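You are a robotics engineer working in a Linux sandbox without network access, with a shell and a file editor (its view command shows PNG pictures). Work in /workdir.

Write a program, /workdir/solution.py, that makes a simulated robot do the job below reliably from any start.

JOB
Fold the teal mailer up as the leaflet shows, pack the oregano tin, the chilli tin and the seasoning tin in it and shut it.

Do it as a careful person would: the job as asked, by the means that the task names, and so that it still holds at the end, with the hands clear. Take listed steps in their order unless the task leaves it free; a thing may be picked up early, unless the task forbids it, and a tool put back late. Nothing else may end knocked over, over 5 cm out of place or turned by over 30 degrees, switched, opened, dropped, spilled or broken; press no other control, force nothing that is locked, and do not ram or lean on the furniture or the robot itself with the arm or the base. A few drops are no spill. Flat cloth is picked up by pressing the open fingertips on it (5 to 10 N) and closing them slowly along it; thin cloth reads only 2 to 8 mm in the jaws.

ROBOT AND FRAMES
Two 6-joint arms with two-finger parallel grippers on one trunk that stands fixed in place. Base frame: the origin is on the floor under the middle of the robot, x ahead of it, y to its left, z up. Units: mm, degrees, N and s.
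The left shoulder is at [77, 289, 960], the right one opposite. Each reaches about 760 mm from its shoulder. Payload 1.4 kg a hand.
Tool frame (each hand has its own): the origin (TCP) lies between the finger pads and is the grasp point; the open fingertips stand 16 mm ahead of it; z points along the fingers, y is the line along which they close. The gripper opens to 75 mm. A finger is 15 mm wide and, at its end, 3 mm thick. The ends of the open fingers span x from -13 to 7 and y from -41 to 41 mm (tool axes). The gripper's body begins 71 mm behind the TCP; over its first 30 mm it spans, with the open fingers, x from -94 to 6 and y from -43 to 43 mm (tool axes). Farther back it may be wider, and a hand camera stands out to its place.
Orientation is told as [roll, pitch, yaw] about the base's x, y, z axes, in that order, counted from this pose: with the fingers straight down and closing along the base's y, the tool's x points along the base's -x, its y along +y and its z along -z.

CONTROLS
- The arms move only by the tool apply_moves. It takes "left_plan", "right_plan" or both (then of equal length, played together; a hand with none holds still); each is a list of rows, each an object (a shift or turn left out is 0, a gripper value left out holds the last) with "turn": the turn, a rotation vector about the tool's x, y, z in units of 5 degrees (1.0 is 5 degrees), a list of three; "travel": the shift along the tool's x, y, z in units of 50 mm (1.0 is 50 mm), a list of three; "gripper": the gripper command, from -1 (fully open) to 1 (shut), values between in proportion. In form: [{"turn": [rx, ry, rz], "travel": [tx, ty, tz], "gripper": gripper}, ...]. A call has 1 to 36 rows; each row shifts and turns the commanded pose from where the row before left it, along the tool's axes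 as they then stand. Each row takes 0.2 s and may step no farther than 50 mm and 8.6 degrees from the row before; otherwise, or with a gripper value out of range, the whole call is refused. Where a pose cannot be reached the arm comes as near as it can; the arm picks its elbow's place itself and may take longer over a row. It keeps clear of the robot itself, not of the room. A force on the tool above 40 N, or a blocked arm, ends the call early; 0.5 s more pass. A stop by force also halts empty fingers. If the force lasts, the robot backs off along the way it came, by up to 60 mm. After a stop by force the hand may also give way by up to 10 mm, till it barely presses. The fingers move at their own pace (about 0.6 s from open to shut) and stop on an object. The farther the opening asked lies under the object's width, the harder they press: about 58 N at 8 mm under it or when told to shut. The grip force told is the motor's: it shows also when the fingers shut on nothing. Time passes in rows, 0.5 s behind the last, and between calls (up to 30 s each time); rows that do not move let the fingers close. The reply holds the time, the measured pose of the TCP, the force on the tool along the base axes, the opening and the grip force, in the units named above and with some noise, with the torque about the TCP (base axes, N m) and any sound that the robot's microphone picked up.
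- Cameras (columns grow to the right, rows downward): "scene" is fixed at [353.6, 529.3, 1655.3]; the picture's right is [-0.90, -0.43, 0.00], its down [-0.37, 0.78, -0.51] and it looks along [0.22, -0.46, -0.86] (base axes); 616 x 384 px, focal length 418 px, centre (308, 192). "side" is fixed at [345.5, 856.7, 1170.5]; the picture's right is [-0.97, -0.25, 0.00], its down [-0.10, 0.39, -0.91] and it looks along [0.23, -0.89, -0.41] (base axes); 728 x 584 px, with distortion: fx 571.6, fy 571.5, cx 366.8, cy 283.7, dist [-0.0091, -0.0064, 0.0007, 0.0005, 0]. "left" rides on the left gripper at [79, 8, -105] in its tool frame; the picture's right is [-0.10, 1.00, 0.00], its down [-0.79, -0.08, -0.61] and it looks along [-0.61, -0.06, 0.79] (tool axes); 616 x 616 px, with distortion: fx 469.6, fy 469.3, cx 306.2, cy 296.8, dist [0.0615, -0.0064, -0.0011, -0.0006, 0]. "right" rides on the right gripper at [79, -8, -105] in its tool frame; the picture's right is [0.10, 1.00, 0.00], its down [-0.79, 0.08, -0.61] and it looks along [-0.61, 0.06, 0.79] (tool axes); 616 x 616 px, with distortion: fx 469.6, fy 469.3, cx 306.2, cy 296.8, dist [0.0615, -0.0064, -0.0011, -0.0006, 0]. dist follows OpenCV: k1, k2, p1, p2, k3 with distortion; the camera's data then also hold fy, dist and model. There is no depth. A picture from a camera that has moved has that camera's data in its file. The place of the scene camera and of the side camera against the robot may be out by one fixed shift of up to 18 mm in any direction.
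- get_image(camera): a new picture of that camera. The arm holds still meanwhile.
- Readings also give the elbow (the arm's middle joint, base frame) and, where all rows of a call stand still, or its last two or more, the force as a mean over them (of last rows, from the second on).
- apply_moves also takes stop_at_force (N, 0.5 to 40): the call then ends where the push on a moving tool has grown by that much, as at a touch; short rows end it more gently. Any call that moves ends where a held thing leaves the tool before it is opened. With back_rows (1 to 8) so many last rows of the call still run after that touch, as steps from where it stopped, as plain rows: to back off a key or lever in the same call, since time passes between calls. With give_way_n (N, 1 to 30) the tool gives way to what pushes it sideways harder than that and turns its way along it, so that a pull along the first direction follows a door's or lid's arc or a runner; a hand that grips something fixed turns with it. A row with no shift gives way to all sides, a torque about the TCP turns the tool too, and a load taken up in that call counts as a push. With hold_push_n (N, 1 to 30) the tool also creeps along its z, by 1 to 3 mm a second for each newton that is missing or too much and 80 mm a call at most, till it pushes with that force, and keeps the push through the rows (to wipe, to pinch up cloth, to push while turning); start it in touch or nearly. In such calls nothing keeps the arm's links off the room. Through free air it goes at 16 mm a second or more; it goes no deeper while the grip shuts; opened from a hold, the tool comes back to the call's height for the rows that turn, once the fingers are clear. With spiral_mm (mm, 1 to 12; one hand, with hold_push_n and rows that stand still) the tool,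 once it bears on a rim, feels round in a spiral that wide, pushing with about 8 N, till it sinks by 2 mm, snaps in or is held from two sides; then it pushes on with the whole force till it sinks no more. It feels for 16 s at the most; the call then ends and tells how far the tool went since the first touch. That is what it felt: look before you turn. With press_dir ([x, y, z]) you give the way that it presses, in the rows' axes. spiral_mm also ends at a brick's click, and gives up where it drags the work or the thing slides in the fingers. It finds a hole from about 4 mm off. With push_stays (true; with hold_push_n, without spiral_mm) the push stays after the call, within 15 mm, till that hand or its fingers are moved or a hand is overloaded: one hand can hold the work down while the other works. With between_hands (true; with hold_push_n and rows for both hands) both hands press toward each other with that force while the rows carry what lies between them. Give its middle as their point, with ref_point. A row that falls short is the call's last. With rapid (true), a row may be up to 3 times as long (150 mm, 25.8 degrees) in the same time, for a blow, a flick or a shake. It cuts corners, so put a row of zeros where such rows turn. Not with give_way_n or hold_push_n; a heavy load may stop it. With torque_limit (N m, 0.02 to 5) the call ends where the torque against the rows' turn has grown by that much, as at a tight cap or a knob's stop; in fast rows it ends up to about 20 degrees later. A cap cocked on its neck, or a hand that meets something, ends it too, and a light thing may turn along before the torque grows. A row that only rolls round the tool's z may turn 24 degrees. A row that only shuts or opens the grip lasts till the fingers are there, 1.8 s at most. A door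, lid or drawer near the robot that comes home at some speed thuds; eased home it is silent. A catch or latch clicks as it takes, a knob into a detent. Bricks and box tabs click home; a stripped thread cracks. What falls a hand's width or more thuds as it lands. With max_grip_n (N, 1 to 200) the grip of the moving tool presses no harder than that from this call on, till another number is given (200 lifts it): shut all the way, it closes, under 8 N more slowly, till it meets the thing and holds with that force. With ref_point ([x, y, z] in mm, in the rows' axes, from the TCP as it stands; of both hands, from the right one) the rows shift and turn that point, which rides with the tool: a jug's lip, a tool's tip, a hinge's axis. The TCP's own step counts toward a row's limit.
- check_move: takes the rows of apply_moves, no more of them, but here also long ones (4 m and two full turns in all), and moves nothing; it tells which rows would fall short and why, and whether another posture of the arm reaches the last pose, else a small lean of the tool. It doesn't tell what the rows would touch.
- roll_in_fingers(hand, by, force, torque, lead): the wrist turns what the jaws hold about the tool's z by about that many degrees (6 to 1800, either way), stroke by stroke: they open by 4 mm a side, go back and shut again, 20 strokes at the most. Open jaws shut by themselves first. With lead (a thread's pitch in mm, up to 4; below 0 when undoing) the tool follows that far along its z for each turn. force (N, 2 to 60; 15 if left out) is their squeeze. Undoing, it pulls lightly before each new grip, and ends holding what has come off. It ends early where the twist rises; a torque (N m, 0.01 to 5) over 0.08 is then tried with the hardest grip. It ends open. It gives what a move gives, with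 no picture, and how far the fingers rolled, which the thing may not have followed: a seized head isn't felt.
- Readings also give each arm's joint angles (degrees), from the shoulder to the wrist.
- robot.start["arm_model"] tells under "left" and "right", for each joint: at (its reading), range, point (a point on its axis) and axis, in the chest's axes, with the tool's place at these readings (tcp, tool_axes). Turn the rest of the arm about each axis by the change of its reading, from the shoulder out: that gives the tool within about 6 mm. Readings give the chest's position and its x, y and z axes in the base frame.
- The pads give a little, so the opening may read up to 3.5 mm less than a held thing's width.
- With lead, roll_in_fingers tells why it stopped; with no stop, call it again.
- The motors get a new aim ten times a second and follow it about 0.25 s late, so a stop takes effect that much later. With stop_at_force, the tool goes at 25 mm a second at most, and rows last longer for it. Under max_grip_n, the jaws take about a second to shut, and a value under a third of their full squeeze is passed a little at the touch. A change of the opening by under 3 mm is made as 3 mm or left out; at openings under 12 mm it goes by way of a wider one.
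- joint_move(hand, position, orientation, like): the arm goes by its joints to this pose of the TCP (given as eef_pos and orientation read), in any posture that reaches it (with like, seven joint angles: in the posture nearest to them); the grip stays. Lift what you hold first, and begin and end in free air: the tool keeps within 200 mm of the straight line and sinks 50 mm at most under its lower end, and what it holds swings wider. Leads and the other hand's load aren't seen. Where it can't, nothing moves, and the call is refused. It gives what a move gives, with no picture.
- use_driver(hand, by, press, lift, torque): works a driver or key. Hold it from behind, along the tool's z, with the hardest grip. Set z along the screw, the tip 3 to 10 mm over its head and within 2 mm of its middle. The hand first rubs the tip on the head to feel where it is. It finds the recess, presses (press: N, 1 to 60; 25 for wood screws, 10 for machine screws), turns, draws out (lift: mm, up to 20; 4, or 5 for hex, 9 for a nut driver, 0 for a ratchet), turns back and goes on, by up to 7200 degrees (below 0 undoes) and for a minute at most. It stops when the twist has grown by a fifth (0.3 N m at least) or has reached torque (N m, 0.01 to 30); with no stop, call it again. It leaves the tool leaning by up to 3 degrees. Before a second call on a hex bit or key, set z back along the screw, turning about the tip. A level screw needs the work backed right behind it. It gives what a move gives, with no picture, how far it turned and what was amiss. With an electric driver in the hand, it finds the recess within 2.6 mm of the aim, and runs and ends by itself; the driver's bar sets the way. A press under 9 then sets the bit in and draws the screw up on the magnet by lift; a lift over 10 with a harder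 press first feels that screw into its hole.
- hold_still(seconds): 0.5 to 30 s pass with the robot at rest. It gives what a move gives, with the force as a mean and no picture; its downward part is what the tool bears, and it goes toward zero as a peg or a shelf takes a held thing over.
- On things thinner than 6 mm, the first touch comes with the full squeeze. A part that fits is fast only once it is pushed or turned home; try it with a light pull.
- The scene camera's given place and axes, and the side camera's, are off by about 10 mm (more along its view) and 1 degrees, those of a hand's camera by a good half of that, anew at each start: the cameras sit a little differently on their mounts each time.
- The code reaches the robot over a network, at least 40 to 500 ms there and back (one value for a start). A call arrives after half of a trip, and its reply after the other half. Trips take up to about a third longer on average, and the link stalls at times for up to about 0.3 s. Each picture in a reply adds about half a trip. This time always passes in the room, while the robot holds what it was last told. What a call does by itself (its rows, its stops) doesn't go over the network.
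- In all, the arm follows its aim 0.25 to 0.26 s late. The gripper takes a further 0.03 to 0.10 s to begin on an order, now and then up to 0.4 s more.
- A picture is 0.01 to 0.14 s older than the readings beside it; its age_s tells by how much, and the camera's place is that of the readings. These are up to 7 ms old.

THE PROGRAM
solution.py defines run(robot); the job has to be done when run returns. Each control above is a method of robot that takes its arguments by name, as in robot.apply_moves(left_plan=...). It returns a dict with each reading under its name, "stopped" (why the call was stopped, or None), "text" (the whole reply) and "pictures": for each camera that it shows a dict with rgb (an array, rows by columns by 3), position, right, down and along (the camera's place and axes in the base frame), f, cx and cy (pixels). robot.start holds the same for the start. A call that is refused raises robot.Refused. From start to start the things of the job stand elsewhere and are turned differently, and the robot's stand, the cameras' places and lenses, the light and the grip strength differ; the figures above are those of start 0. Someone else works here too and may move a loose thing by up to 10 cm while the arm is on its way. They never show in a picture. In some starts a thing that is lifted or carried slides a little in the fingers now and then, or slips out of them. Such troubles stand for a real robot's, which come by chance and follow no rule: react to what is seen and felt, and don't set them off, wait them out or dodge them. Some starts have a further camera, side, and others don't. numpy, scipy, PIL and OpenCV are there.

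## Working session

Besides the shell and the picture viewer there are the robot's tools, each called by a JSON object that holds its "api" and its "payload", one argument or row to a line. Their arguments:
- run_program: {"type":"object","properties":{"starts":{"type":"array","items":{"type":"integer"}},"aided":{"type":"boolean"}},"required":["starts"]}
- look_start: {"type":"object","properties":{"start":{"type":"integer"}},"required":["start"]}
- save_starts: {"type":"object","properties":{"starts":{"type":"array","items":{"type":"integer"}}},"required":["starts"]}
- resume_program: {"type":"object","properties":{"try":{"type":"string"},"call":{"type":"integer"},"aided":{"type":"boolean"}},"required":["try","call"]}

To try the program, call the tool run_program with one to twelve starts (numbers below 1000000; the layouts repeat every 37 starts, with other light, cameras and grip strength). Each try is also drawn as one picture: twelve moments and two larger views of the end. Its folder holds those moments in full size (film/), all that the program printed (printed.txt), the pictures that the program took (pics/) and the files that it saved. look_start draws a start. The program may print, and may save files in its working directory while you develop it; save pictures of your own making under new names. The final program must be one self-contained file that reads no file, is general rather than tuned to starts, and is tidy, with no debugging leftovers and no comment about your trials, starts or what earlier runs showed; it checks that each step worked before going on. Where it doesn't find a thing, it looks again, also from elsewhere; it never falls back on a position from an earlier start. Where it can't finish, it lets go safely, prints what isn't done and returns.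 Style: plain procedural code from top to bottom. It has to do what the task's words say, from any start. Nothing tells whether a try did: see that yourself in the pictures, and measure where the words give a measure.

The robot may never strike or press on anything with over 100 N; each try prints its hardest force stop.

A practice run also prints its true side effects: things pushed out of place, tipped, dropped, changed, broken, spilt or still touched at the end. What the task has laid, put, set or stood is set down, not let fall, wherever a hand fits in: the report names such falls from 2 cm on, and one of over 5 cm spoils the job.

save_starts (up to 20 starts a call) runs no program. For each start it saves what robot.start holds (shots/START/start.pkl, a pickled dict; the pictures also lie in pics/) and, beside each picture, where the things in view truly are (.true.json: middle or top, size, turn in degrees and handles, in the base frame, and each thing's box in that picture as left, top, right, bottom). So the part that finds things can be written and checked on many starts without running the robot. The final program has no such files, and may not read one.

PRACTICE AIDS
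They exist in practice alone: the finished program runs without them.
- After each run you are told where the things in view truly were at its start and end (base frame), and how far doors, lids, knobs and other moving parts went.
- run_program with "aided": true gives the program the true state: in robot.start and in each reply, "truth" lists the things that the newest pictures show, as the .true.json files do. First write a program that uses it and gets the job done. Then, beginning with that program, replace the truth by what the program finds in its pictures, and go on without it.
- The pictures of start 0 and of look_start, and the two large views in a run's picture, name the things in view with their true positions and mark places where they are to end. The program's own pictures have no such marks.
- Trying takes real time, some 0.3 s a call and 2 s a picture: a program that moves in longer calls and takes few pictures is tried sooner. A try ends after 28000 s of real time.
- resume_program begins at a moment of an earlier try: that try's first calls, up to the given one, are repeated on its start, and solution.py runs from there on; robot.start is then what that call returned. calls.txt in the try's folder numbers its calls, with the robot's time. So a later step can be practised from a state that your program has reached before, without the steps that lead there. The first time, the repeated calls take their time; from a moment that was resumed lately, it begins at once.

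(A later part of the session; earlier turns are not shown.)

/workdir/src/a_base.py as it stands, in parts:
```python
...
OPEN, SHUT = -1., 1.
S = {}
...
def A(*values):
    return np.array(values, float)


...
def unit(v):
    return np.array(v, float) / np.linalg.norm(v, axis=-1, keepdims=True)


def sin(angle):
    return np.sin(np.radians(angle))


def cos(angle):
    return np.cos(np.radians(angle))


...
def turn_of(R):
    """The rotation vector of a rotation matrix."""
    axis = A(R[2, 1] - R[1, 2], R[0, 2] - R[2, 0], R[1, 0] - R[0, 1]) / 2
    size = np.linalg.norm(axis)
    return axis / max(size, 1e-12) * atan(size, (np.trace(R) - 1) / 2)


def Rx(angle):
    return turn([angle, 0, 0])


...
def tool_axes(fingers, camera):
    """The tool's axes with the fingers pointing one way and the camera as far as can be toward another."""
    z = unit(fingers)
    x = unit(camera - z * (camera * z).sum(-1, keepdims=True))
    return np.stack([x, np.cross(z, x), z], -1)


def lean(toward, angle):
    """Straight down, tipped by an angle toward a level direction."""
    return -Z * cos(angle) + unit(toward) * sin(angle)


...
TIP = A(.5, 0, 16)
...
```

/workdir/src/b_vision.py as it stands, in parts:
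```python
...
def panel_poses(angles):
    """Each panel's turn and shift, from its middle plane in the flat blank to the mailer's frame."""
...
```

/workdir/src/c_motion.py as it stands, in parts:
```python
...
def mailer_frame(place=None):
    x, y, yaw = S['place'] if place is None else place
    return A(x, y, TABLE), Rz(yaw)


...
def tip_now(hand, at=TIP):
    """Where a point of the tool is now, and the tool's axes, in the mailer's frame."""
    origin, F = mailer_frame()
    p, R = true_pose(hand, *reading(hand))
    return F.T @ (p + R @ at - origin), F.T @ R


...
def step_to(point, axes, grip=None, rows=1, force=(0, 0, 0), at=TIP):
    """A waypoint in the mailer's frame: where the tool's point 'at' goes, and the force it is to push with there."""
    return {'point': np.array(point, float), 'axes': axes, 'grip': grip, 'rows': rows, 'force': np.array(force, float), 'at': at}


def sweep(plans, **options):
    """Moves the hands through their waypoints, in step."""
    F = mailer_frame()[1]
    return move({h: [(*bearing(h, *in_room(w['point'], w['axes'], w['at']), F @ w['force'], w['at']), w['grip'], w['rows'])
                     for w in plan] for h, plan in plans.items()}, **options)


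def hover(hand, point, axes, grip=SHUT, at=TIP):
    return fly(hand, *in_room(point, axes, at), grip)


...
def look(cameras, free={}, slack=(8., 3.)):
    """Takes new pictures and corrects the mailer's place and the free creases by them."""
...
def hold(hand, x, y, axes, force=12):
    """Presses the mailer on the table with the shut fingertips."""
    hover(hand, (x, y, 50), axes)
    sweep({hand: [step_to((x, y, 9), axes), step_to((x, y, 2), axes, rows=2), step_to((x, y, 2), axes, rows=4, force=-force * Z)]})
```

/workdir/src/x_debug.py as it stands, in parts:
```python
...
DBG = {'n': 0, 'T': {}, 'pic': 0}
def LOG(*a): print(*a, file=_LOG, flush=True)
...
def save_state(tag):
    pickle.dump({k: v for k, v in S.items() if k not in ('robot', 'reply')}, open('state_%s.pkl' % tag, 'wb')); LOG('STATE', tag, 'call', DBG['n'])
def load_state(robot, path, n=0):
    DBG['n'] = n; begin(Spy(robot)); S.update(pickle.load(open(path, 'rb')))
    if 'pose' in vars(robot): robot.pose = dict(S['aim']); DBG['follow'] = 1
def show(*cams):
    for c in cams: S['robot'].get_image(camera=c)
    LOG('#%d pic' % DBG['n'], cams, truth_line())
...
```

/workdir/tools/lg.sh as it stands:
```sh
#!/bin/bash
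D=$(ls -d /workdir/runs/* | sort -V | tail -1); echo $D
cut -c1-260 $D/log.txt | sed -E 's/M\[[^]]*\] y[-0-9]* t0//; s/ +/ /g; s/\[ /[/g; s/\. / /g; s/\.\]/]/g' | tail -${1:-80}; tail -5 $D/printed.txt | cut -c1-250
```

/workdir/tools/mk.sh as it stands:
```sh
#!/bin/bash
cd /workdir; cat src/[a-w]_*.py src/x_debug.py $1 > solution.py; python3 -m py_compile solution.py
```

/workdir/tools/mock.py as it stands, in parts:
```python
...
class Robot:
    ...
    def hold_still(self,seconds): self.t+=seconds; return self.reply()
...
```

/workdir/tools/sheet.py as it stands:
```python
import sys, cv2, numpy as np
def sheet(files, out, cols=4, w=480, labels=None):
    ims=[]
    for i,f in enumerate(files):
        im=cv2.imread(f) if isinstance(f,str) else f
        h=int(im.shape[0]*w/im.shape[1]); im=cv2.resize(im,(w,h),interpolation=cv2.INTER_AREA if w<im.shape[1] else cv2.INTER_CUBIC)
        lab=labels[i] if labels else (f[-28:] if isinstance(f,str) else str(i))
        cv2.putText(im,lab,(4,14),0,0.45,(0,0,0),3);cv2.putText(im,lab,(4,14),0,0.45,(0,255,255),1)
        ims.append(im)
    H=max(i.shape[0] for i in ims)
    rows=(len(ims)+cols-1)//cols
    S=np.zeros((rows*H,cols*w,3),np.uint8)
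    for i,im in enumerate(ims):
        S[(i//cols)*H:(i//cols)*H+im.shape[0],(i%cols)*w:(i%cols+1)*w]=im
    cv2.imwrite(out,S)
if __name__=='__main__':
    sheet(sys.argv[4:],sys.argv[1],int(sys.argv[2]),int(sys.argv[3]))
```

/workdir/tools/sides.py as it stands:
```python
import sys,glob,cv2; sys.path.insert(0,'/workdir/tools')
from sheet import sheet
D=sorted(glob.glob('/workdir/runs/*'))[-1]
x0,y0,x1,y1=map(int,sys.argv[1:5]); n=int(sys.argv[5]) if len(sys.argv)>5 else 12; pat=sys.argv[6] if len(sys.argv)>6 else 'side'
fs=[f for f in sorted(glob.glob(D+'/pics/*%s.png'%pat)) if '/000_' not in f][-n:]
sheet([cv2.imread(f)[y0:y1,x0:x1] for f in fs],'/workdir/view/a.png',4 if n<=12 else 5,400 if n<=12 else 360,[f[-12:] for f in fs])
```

View /workdir/view/a.png

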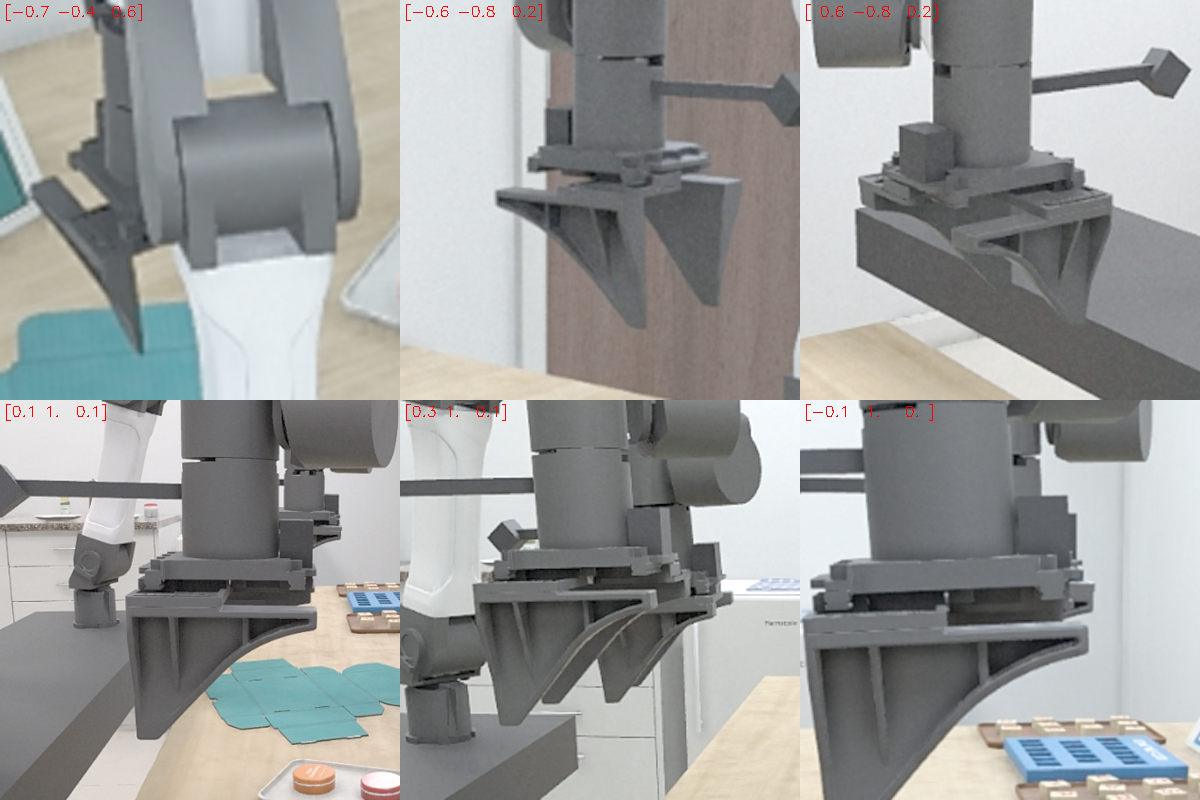

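```bash
cd /workdir
cat > exp/e9.py <<'E'


def chain(b, l, r, x, off=0.):
    return A(x, 59 + 63 * cos(b) + r * cos(b + l) + off * sin(b + l), 63 * sin(b) + r * sin(b + l) - off * cos(b + l))


def run(robot):
    load_state(robot, '/workdir/runs/022_start12/state_placed.pkl', 77)
    n = unit([-.33, .945, 0]); t = np.cross(Z, n); e = A(-108, 221.8, 0)
    R = tool_axes(lean(-n, 6), t); f = 5
    at = TIP + A(0, 38.5 * np.sign(R[:, 1] @ n), 0)
    hover('left', e + 8 * n + 60 * Z, R, OPEN, at)
    hold('right', -20, -20, tool_axes(lean(A(.15, 1, 0), 45), X), 12); DBG['at'] = at; look(['left'])
    sweep({'left': [step_to(e + 8 * n + 8 * Z, R, at=at), step_to(e + 8 * n, R, rows=3, force=-1.5 * Z, at=at), step_to(e + 2 * n, R, rows=6, force=-1.5 * Z - f * n, at=at)]})
    way = lambda b: step_to(chain(b, .65 * b, 100, -108) + 2 * Rx(1.65 * b) @ n, Rx(min(1.65 * b, 42)) @ R, rows=2, force=-f * Rx(1.65 * b) @ n, at=at)
    sweep({'left': [way(b) for b in (4, 8, 12, 16, 20, 25)]})
    sweep({'left': [way(b) for b in (30, 35)]}); show('side')
    sweep({'left': [step_to(chain(35, 23, 130, -118), Rx(42) @ R, rows=3, at=at), step_to((-130, 260, 150), R, at=at)]}); show('side'); DBG['at'] = TIP
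    R = tool_axes(lean(-Y, 42), -X)
    hover('left', (-115, 260, 40), R); show('left', 'side'); save_state('a')
    sweep({'left': [step_to((-115, 235, 14), R), step_to((-112, 200, 10), R, rows=3)]}); show('side')
    for b in (25, 40, 52):
        sweep({'left': [step_to(chain(b, .65 * b, 80, -108, 4), R, rows=5)]})
    show('side')
    for b, l, r, x in ((60, 30, 50, -85), (70, 20, 15, -70), (85, 0, -8, -65)):
        sweep({'left': [step_to(chain(b, l, r, x, 4), R, rows=4)]})
    show('side'); save_state('b')
    for b, a in ((110, 35), (135, 20), (155, 5), (170, 0), (180, 0)):
        sweep({'left': [step_to(chain(b, 0, -12, -65, 4), tool_axes(lean(-Y, a), -X), rows=5, force=2 * A(0, -sin(b), cos(b)))]}); show('side')
    sweep({'left': [step_to(chain(b, 0, -12, -65, 4), tool_axes(lean(-Y, a), -X), rows=3) for b, a in ((155, 5), (130, 20), (105, 35), (85, 42))] + [step_to((-130, 150, 70), R)]}); show('side')
    save_state('c')
E
tools/mk.sh exp/e9.py && python3 tools/mock.py 12
```

```text
call 3 right margin (-48.5, 8, [57.0, 51.0, 119.0, -20.0, 84.0, -100.0], [330.0, 71.0, 691.0])
call 11 left margin (-0.6, 5, [-30.0, 67.0, 56.0, 89.0, 63.0, -57.0], [389.0, 443.0, 790.0])
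sim time 41.7 calls 35
```

{"api": "resume_program", "payload": {
  "try": "runs/022_start12",
  "call": 77,
  "aided": true
}}

```text
start 12: the program ran to its end; ended at 228 s after 35 calls; force stops 0; side effects: gift is still touched; picture: runs/023_start12/film.png
truly, at the start (base frame, mm): teal mailer middle [379.0, 58.0, 741.0], turned -66.0 degrees; oregano tin middle [316.0, -319.0, 753.0], turned -66.0 degrees; teal mailer inside top [383.0, 60.0, 743.0], turned -66.0 degrees; chilli tin middle [390.0, -296.0, 753.0], turned -83.0 degrees; seasoning tin middle [465.0, -273.0, 753.0], turned -69.0 degrees; teal mailer front wall middle [297.0, 21.0, 741.0], turned to 0.0 degrees (shut 90.0, open 0.0); teal mailer left front ear middle [248.0, 132.0, 741.0], turned to -0.0 degrees (shut 90.0, open 0.0); teal mailer left outer wall middle [326.0, 177.0, 741.0], turned to -0.0 degrees (shut 90.0, open 0.0); teal mailer right front ear middle [348.0, -89.0, 741.0], turned to -0.0 degrees (shut 90.0, open 0.0); teal mailer left wall top middle [312.0, 209.0, 741.0], turned to 0.0 degrees (shut 90.0, open 0.0); narrow packing tray middle [390.0, -296.0, 745.0], turned -73.0 degrees; teal mailer right outer wall middle [433.0, -60.0, 741.0], turned to -0.0 degrees (shut 90.0, open 0.0); teal mailer back wall middle [462.0, 96.0, 741.0], turned to -0.0 degrees (shut 90.0, open 0.0); teal mailer left inner wall middle [297.0, 240.0, 741.0], turned to 0.0 degrees (shut 90.0, open 0.0); teal mailer left back ear middle [411.0, 206.0, 741.0], turned to 0.0 degrees (shut 90.0, open 0.0); teal mailer right wall top middle [447.0, -92.0, 741.0], turned to 0.0 degrees (shut 90.0, open 0.0)
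truly, at the end (base frame, mm): teal mailer middle [414.0, 143.0, 741.0], turned -19.0 degrees; oregano tin middle [316.0, -319.0, 753.0], turned -66.0 degrees; teal mailer inside top [415.0, 146.0, 743.0], turned -19.0 degrees; chilli tin middle [390.0, -296.0, 753.0], turned -83.0 degrees; seasoning tin middle [465.0, -273.0, 753.0], turned -69.0 degrees; teal mailer front wall middle [385.0, 57.0, 742.0], turned to 0.0 degrees (shut 90.0, open 0.0); teal mailer left lid wing middle [368.0, 349.0, 742.0], turned to 1.1 degrees (shut 90.0, open 0.0); teal mailer left back ear middle [328.0, 266.0, 742.0], turned to 0.0 degrees (shut 90.0, open 0.0); teal mailer left front ear middle [271.0, 98.0, 742.0], turned to 0.0 degrees (shut 90.0, open 0.0); teal mailer left outer wall middle [291.0, 185.0, 742.0], turned to 0.0 degrees (shut 90.0, open 0.0); teal mailer back wall middle [444.0, 228.0, 742.0], turned to 0.1 degrees (shut 90.0, open 0.0); teal mailer left wall top middle [258.0, 196.0, 742.0], turned to -0.0 degrees (shut 90.0, open 0.0); teal mailer right front ear middle [500.0, 19.0, 742.0], turned to 0.0 degrees (shut 90.0, open 0.0); teal mailer lid middle [472.0, 313.0, 742.0], turned to -0.1 degrees (shut 90.0, open 0.0); teal mailer right outer wall middle [537.0, 101.0, 742.0], turned to 0.0 degrees (shut 90.0, open 0.0); teal mailer left inner wall middle [226.0, 207.0, 741.0], turned to -0.0 degrees (shut 90.0, open 0.0)
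truly, parts that move: teal mailer front wall turns from 90 (shut) to 0 (open) degrees: 0 at the start, 0 to 0 on the way, 0 at the end; teal mailer left front ear turns from 90 (shut) to 0 (open) degrees: -0 at the start, -0 to -0 on the way, 0 at the end; teal mailer left outer wall turns from 90 (shut) to 0 (open) degrees: -0 at the start, -0 to -0 on the way, 0 at the end; teal mailer right front ear turns from 90 (shut) to 0 (open) degrees: -0 at the start, -0 to -0 on the way, 0 at the end; teal mailer left wall top turns from 90 (shut) to 0 (open) degrees: 0 at the start, 0 to 0 on the way, -0 at the end; teal mailer right outer wall turns from 90 (shut) to 0 (open) degrees: -0 at the start, -0 to -0 on the way, 0 at the end; teal mailer back wall turns from 90 (shut) to 0 (open) degrees: -0 at the start, -0 to 0.1 on the way, 0.1 at the end; teal mailer left inner wall turns from 90 (shut) to 0 (open) degrees: 0 at the start, 0 to 0 on the way, -0 at the end
```

```bash
cd /workdir && tools/lg.sh | grep -v pic; python3 tools/sides.py 200 90 560 370 12
```

```text
/workdir/runs/023_start12
#78 t174 L[-100.7 193.5 65.9] F[-3 -2 1] w75 | 
#79 t179 R[-20.8 -20.2 51.7] F[-2 -7 3] w0 | 
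#80 t182 R[-26.9 -25 -5 ] F[-1 -6 13] w0 | 
#81 look 95/101 moved [-0.2 0 -0.2] sd [1.5 1.3 0.3] | 
#82 t186 L[-112 218.6 -1.2] F[-4 0 2] w75 | 
#83 t189 L[-99.6 180.6 83.5] F[5 1 -3] w75 | 
#84 t191 L[-101.3 153.7 109.2] F[1 1 -1] w75 | 
#86 t194 L[-132.3 260.2 150.8] F[-3 -2 -2] w75 | 
#88 t197 L[-115.4 264.9 36.5] F[-4 -4 1] w0 | 
STATE a call 90
#91 t199 L[-116.9 199.1 8 ] F[3 3 -2] w0 | 
#93 t202 L[-108.8 179.4 72.1] F[2 2 -1] w0 | 
#94 t204 L[-110.2 143.5 110.4] F[6 6 -2] w0 | 
#95 t206 L[-110.4 109 127.6] F[6 6 -2] w0 | 
#97 t208 L[-86.8 95.6 103.9] F[-4 -1 0] w0 | 
#98 t209 L[-72.9 85.5 76 ] F[-3 -1 0] w0 | 
#99 t211 L[-66.2 69.8 56.4] F[0 2 1] w0 | 
STATE b call 100
#101 t213 L[-66.6 38.3 47.7] F[1 0 0] w0 | 
#103 t216 L[-67.3 20.8 36.3] F[4 2 -0] w0 | 
#105 t218 L[-66.9 11.4 23.1] F[2 1 -1] w0 | 
#107 t220 L[-65.4 7.2 12.6] F[1 1 2] w0 | 
#109 t223 L[-65.6 7.7 3.5] F[-0 -1 1] w0 | 
#111 t228 L[-132.5 145.8 68.4] F[4 6 -3] w0 | 
STATE c call 112
```

View /workdir/view/a.png

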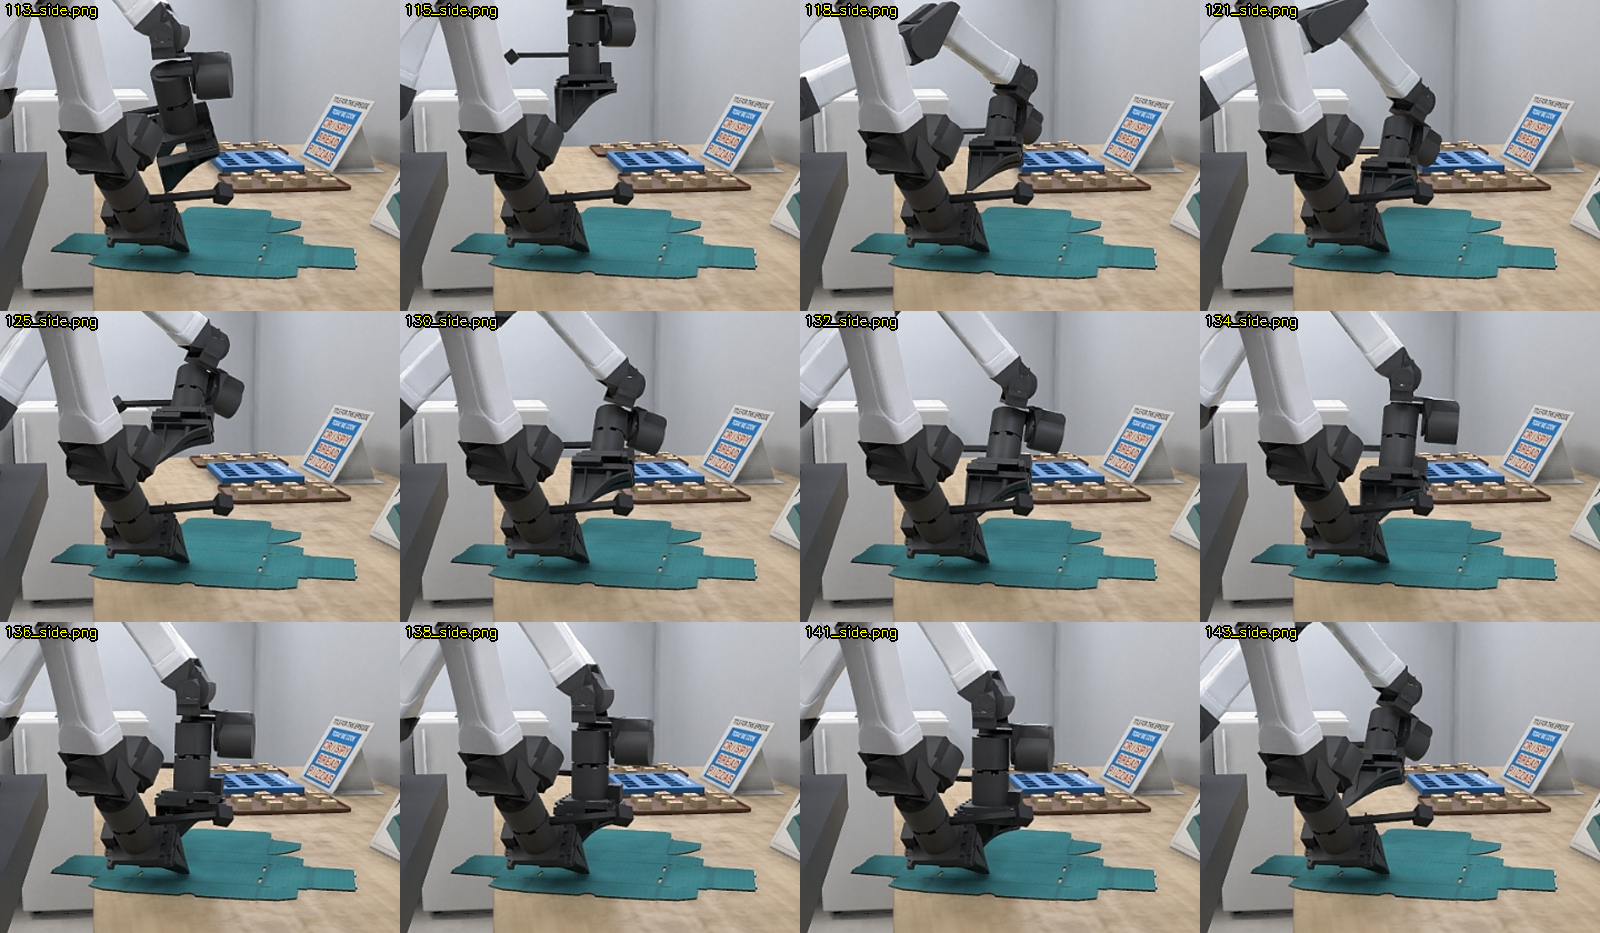

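```bash
cd /workdir && python3 - <<'E'
import cv2,glob,numpy as np
fs=[f for f in sorted(glob.glob('runs/017_start12/pics/*left.png')) if '/000_' not in f]
print(len(fs),[f[-12:] for f in fs[-24:]])
fs=fs[-24:]
ims=[]
for k,(u,v) in ((0,(310,255)),(1,(310,255)),(2,(310,255)),(5,(310,255)),(12,(185,262)),(13,(185,262)),(14,(185,262)),(17,(185,262))):
    im=cv2.imread(fs[k]); c=cv2.resize(im[v-40:v+40,u-40:u+40],(400,400),interpolation=cv2.INTER_CUBIC); c=np.uint8(255*(c/255.)**.7); cv2.putText(c,str(k),(4,16),0,.6,(0,0,255),2); ims.append(c)
cv2.imwrite('view/a.png',np.vstack([np.hstack(ims[:4]),np.hstack(ims[4:])]))
cv2.imwrite('view/b.png',np.hstack([cv2.imread(fs[2]),cv2.imread(fs[14])]))
E
```

```text
25 ['091_left.png', '094_left.png', '097_left.png', '100_left.png', '104_left.png', '106_left.png', '109_left.png', '113_left.png', '115_left.png', '119_left.png', '122_left.png', '125_left.png', '128_left.png', '132_left.png', '134_left.png', '137_left.png', '141_left.png', '143_left.png', '146_left.png', '150_left.png', '152_left.png', '155_left.png', '159_left.png', '161_left.png']
```

View /workdir/view/b.png

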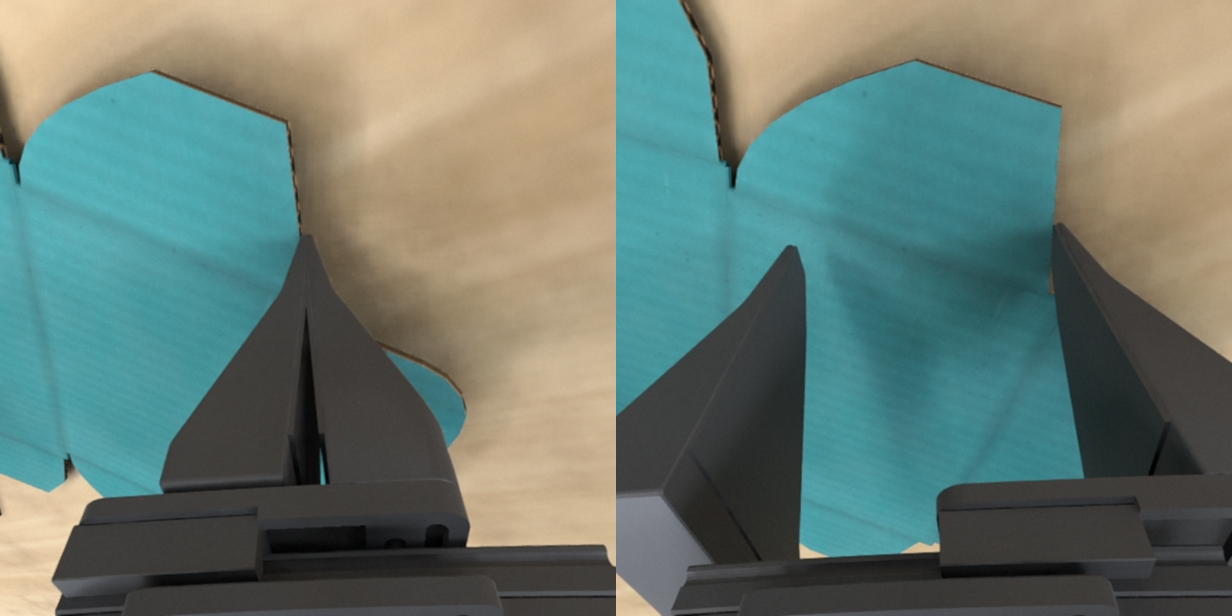

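```bash
cd /workdir && cat > exp/e9.py <<'E'


def run(robot):
    load_state(robot, '/workdir/runs/022_start12/state_placed.pkl', 80); DBG['quiet'] = 1
    n = unit([-.33, .945, 0]); t = np.cross(Z, n); e = A(-104, 223.1, 0)
    def note(tag):
        T = {k: DBG['T'].get(k, {'now': 0})['now'] for k in ('back', 'lid', 'wL')}
        p = tip_now('left', at)[0]; R_, t_ = panel_poses({'back': T['back'], 'lid': T['lid'], 'wing L': T['wL']})['wing L']
        edge = R_ @ (e - 1.45 * Z) + t_
        LOG('%-6s t%.0f tip %s edge z %.1f slip %.1f' % (tag, S['reply']['time'], p, edge[2], p[2] - edge[2]), *['%.1f' % v for v in T.values()], (mailer_frame()[1].T @ A(*S['reply']['left_force'])).round(1))
    for grip, a, f in ((OPEN, 6, 5), (OPEN, 6, 9), (SHUT, 4, 5), (OPEN, 12, 5)):
        LOG('---', grip, a, f)
        R = tool_axes(lean(-n, a), t); at = TIP if grip == SHUT else TIP + A(0, 38.5 * np.sign(R[:, 1] @ n), 0)
        hover('left', e + 8 * n + 60 * Z, R, grip, at); look(['left'])
        sweep({'left': [step_to(e + 8 * n + 8 * Z, R, at=at), step_to(e + 8 * n, R, rows=3, force=-2 * Z, at=at), step_to(e + 2 * n, R, rows=6, force=-2 * Z - f * n, at=at)]}); note('load')
        go = lambda z, rows: sweep({'left': [step_to(e + 2 * n + z * Z, R, rows=rows, force=-f * n, at=at)]})
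        go(10, 6); note('10'); go(20, 4); note('20')
        for k in range(2): S['reply'] = S['robot'].hold_still(seconds=5); note('wait')
        for k in range(2): go(3, 2); note('down'); go(20, 2); note('up')
        go(0, 4); sweep({'left': [step_to(e + 12 * n + 6 * Z, R, rows=3, at=at), step_to(e + 12 * n + 60 * Z, R, at=at)]})
E
tools/mk.sh exp/e9.py && python3 tools/mock.py 12
```

```text
sim time 94.00000000000004 calls 44
```

{"api": "resume_program", "payload": {
  "try": "runs/023_start12",
  "call": 80,
  "aided": true
}}

```text
start 12: the program ran to its end; ended at 303 s after 54 calls; force stops 0; side effects: gift is still touched; picture: runs/024_start12/film.png
truly, at the start (base frame, mm): teal mailer middle [379.0, 58.0, 741.0], turned -66.0 degrees; oregano tin middle [316.0, -319.0, 753.0], turned -66.0 degrees; teal mailer inside top [383.0, 60.0, 743.0], turned -66.0 degrees; chilli tin middle [390.0, -296.0, 753.0], turned -83.0 degrees; seasoning tin middle [465.0, -273.0, 753.0], turned -69.0 degrees; teal mailer front wall middle [297.0, 21.0, 741.0], turned to 0.0 degrees (shut 90.0, open 0.0); teal mailer left front ear middle [248.0, 132.0, 741.0], turned to -0.0 degrees (shut 90.0, open 0.0); teal mailer left outer wall middle [326.0, 177.0, 741.0], turned to -0.0 degrees (shut 90.0, open 0.0); teal mailer right front ear middle [348.0, -89.0, 741.0], turned to -0.0 degrees (shut 90.0, open 0.0); teal mailer left wall top middle [312.0, 209.0, 741.0], turned to 0.0 degrees (shut 90.0, open 0.0); narrow packing tray middle [390.0, -296.0, 745.0], turned -73.0 degrees; teal mailer right outer wall middle [433.0, -60.0, 741.0], turned to -0.0 degrees (shut 90.0, open 0.0); teal mailer back wall middle [462.0, 96.0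, 741.0], turned to -0.0 degrees (shut 90.0, open 0.0); teal mailer left inner wall middle [297.0, 240.0, 741.0], turned to 0.0 degrees (shut 90.0, open 0.0); teal mailer left back ear middle [411.0, 206.0, 741.0], turned to 0.0 degrees (shut 90.0, open 0.0); teal mailer right wall top middle [447.0, -92.0, 741.0], turned to 0.0 degrees (shut 90.0, open 0.0)
truly, at the end (base frame, mm): teal mailer middle [414.0, 142.0, 741.0], turned -19.0 degrees; oregano tin middle [316.0, -319.0, 753.0], turned -66.0 degrees; teal mailer inside top [416.0, 145.0, 743.0], turned -19.0 degrees; chilli tin middle [390.0, -296.0, 753.0], turned -83.0 degrees; seasoning tin middle [465.0, -273.0, 753.0], turned -69.0 degrees; teal mailer front wall middle [385.0, 56.0, 742.0], turned to 0.0 degrees (shut 90.0, open 0.0); teal mailer left lid wing middle [369.0, 348.0, 742.0], turned to -0.5 degrees (shut 90.0, open 0.0); teal mailer left outer wall middle [291.0, 184.0, 742.0], turned to 0.0 degrees (shut 90.0, open 0.0); teal mailer left front ear middle [271.0, 97.0, 742.0], turned to 0.0 degrees (shut 90.0, open 0.0); teal mailer lid middle [473.0, 311.0, 742.0], turned to 0.3 degrees (shut 90.0, open 0.0); teal mailer back wall middle [444.0, 227.0, 742.0], turned to 0.1 degrees (shut 90.0, open 0.0); teal mailer left back ear middle [329.0, 265.0, 742.0], turned to 0.0 degrees (shut 90.0, open 0.0); teal mailer tuck flap middle [500.0, 392.0, 743.0], turned to 0.0 degrees (shut 90.0, open 0.0); teal mailer left wall top middle [259.0, 195.0, 742.0], turned to -0.0 degrees (shut 90.0, open 0.0); teal mailer right front ear middle [500.0, 18.0, 742.0], turned to 0.0 degrees (shut 90.0, open 0.0); teal mailer right outer wall middle [537.0, 99.0, 742.0], turned to 0.0 degrees (shut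 90.0, open 0.0)
truly, parts that move: teal mailer front wall turns from 90 (shut) to 0 (open) degrees: 0 at the start, 0 to 0 on the way, 0 at the end; teal mailer left front ear turns from 90 (shut) to 0 (open) degrees: -0 at the start, -0 to -0 on the way, 0 at the end; teal mailer left outer wall turns from 90 (shut) to 0 (open) degrees: -0 at the start, -0 to -0 on the way, 0 at the end; teal mailer right front ear turns from 90 (shut) to 0 (open) degrees: -0 at the start, -0 to -0 on the way, 0 at the end; teal mailer left wall top turns from 90 (shut) to 0 (open) degrees: 0 at the start, 0 to 0 on the way, -0 at the end; teal mailer right outer wall turns from 90 (shut) to 0 (open) degrees: -0 at the start, -0 to -0 on the way, 0 at the end; teal mailer back wall turns from 90 (shut) to 0 (open) degrees: -0 at the start, -0 to 4.2 on the way, 0.1 at the end; teal mailer left inner wall turns from 90 (shut) to 0 (open) degrees: 0 at the start, 0 to 0 on the way, -0 at the end
```

```bash
cd /workdir && tools/lg.sh | grep -v pic
```

```text
/workdir/runs/024_start12
--- -1.0 6 5
#84 look 95/102 moved [-0 -0.8 -0.3] sd [1.5 1.3 0.3] | 
load t191 tip [-102.4 222.5 -1.5] edge z 0.0 slip -1.5 0.0 -0.0 0.0 [-2.8 4.7 -0.3]
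10 t193 tip [-102.7 222.5 6.5] edge z 7.2 slip -0.7 1.8 1.0 1.0 [-0.9 3.6 -1 ]
20 t194 tip [-102.7 221.8 17 ] edge z 17.2 slip -0.2 4.1 2.9 1.3 [-0.5 4.4 -2.4]
wait t200 tip [-102.7 221.8 16.8] edge z 17.2 slip -0.4 4.1 2.9 1.3 [-1 3.1 -1.7]
wait t206 tip [-102.7 221.8 16.8] edge z 17.2 slip -0.4 4.1 2.9 1.3 [-1.7 3 -1.8]
down t207 tip [-101.8 222.6 6.2] edge z 7.7 slip -1.6 1.4 2.1 0.1 [-1.6 3.8 1.2]
up t208 tip [-102.6 222 17.1] edge z 17.3 slip -0.2 4.2 2.9 0.7 [-0.3 4.4 -2.3]
down t210 tip [-101.8 223 6 ] edge z 7.3 slip -1.3 1.3 2.1 -0.5 [-3 4.4 0.2]
up t211 tip [-102.7 222 16.4] edge z 16.3 slip 0.0 4.0 2.7 0.5 [0.1 4.1 -3.2]
--- -1.0 6 9
#97 look 97/103 moved [-0.2 -0.7 -0.1] sd [1.5 1.3 0.3] | 
load t220 tip [-101.8 221.3 -0.9] edge z 0.0 slip -0.9 0.0 -0.0 0.0 [-2.2 7.2 0.8]
10 t222 tip [-101.9 221 6.8] edge z 6.8 slip -0.0 1.6 1.1 0.9 [-2.7 7.8 -3.6]
20 t223 tip [-101.9 220.5 16.7] edge z 16.6 slip 0.1 3.8 3.0 1.5 [-1.3 6.8 -1.1]
wait t229 tip [-101.9 220.5 16.6] edge z 16.6 slip -0.0 3.8 3.0 1.5 [-2.3 6.2 -1.4]
wait t235 tip [-101.9 220.5 16.6] edge z 16.6 slip -0.0 3.8 3.0 1.5 [-1.5 5.7 -0.6]
down t236 tip [-101.6 221 5.6] edge z 6.8 slip -1.2 1.0 2.2 0.1 [-2.5 7.7 3.2]
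up t238 tip [-102.1 220.5 15.5] edge z 15.4 slip 0.1 3.5 2.9 1.1 [-1.8 6.9 -2 ]
down t239 tip [-101.9 221.3 7.1] edge z 8.2 slip -1.1 1.3 2.5 0.1 [-5.5 3.9 3.3]
up t240 tip [-102.1 220.5 17.9] edge z 17.7 slip 0.2 4.1 3.2 1.0 [-0.8 5.9 -1.8]
--- 1.0 4 5
#110 look 90/97 moved [-0.7 1 -0.1] sd [1.6 1.2 0.3] | 
load t249 tip [-102.8 221.9 -1.1] edge z 0.0 slip -1.1 0.0 -0.0 -0.0 [-5.3 1.8 1.7]
10 t251 tip [-102.7 221.8 6.2] edge z 7.0 slip -0.8 1.7 1.1 0.6 [-1.6 4.1 -1.4]
20 t253 tip [-102.6 220.8 17.2] edge z 17.5 slip -0.2 4.2 3.0 0.6 [-1.3 2.6 -1.9]
wait t259 tip [-102.5 220.8 17.2] edge z 17.5 slip -0.2 4.2 3.0 0.6 [-0.6 4.2 -1.6]
wait t265 tip [-102.5 220.8 17.2] edge z 17.5 slip -0.2 4.2 3.0 0.6 [-0.7 3.8 -1.9]
down t266 tip [-102.1 222.3 7.2] edge z 8.7 slip -1.5 1.5 2.4 0.6 [-4.2 1.9 3.2]
up t267 tip [-101.1 205.9 20.4] edge z 0.2 slip 20.2 0.0 -0.0 0.6 [0.2 1.3 -4.2]
down t268 tip [-101 207.1 7.8] edge z 0.2 slip 7.6 0.0 -0.0 0.6 [-0.3 -0.2 0.7]
up t270 tip [-103.6 204.4 19.6] edge z 0.2 slip 19.5 0.0 -0.0 0.6 [-0.2 -0.6 -1.6]
--- -1.0 12 5
#123 look 103/112 moved [1.3 -1.1 0.1] sd [1.6 1.2 0.3] | 
load t278 tip [-101.6 222.8 -1.4] edge z 0.1 slip -1.6 0.0 -0.0 0.4 [-5.9 0.6 2.1]
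10 t281 tip [-101.1 222.9 6.7] edge z 7.2 slip -0.5 1.8 1.0 0.9 [-1.1 4.4 -1.9]
20 t282 tip [-101.2 222.2 15.6] edge z 16.2 slip -0.6 3.9 2.7 1.0 [-0.9 3.3 -0.6]
wait t288 tip [-101.2 222.2 15.5] edge z 16.2 slip -0.7 3.9 2.7 1.0 [0.4 2.9 -1.4]
wait t294 tip [-101.2 222.2 15.5] edge z 16.2 slip -0.7 3.9 2.7 1.0 [-0.8 3.4 -1.4]
down t295 tip [-101.1 223.1 5.4] edge z 7.2 slip -1.7 1.3 2.0 -0.3 [-4 0.5 2.7]
up t297 tip [-101.3 222.3 15.6] edge z 15.8 slip -0.2 3.9 2.6 0.3 [1.5 3.2 -4 ]
down t298 tip [-100.9 222.8 4.8] edge z 6.6 slip -1.7 1.2 1.9 -0.8 [-3.4 1.2 4.1]
up t299 tip [-101.5 222.3 17.1] edge z 17.0 slip 0.1 4.2 2.8 0.2 [3.6 6.7 -4.2]
```

```bash
cd /workdir && cat > exp/e9.py <<'E'


def chain(b, l, r, x, off=0.):
    return A(x, 59 + 63 * cos(b) + r * cos(b + l) + off * sin(b + l), 63 * sin(b) + r * sin(b + l) - off * cos(b + l))


def run(robot):
    load_state(robot, '/workdir/runs/022_start12/state_placed.pkl', 80); DBG['quiet'] = 1
    n = unit([-.33, .945, 0]); t = np.cross(Z, n); e = A(-104, 223.1, 0)
    def note(tag):
        T = {k: DBG['T'].get(k, {'now': 0})['now'] for k in ('back', 'lid', 'wL')}
        p, Rn = tip_now('left', at); R_, t_ = panel_poses({'back': T['back'], 'lid': T['lid'], 'wing L': T['wL']})['wing L']
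        d = R_.T @ (p - (R_ @ (e - 1.45 * Z) + t_))
        LOG('%s: t%.1f n%.1f up%.1f |' % (tag, d @ t, d @ n, d[2]), *['%.1f' % v for v in T.values()], '| rot', turn_of(R_.T @ Rn @ R.T))
        return d[2] < 6
    for grip, a, f, rows in ((OPEN, 6, 5, 1), (OPEN, 14, 5, 1), (OPEN, 6, 9, 1)):
        LOG('---', grip, a, f)
        R = tool_axes(lean(-n, a), t); at = TIP if grip == SHUT else TIP + A(0, 38.5 * np.sign(R[:, 1] @ n), 0)
        hover('left', e + 8 * n + 60 * Z, R, grip, at); look(['left'])
        sweep({'left': [step_to(e + 8 * n + 8 * Z, R, at=at), step_to(e + 8 * n, R, rows=3, force=-2 * Z, at=at), step_to(e + 2 * n, R, rows=6, force=-2 * Z - f * n, at=at)]}); note('load')
        for b in (3, 5, 7, 9, 11, 13, 15, 18, 21, 24, 27, 30):
            T = Rx(1.7 * b)
            sweep({'left': [step_to(chain(b, .7 * b, 101, -104) + 2 * T @ n, T @ R, rows=rows, force=-f * T @ n, at=at)]})
            if not note(b): break
        sweep({'left': [step_to(chain(b, .7 * b, 101, -104) + 25 * n, R, rows=3, at=at)]})
        if DBG['T']['back']['now'] > 1: break
    save_state('a')
E
tools/mk.sh exp/e9.py && sed -i "s/if DBG\['T'\]\['back'\]\['now'\] > 1/if DBG['T'].get('back', {'now': 0})['now'] > 1/" exp/e9.py && tools/mk.sh exp/e9.py && python3 tools/mock.py 12
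```

```text
sim time 17.6 calls 15
```

```bash
cd /workdir && ls exp src tools runs
```

```text
exp:
dbg.py
e1.py
e2.py
e3.py
e4.py
e5.py
e6.py
e7.py
e8.py
e9.py
lib0.py
lib1.py
vis.py

runs:
003_start4
004_start4
005_start4
006_start4
007_start4
008_start4
009_start27
009_start4
009_start6
010_start10
010_start12
011_start12
012_start12
013_start12
014_start12
015_start12
016_start12
017_start12
018_start12
019_start12
020_start12
021_start12
022_start12
023_start12
024_start12

src:
a_base.py
b_vision.py
c_motion.py
d_place.py
x_debug.py

tools:
cam.py
env.py
last.sh
lg.sh
mk.sh
mock.py
sheet.py
sides.py
tops.py
```

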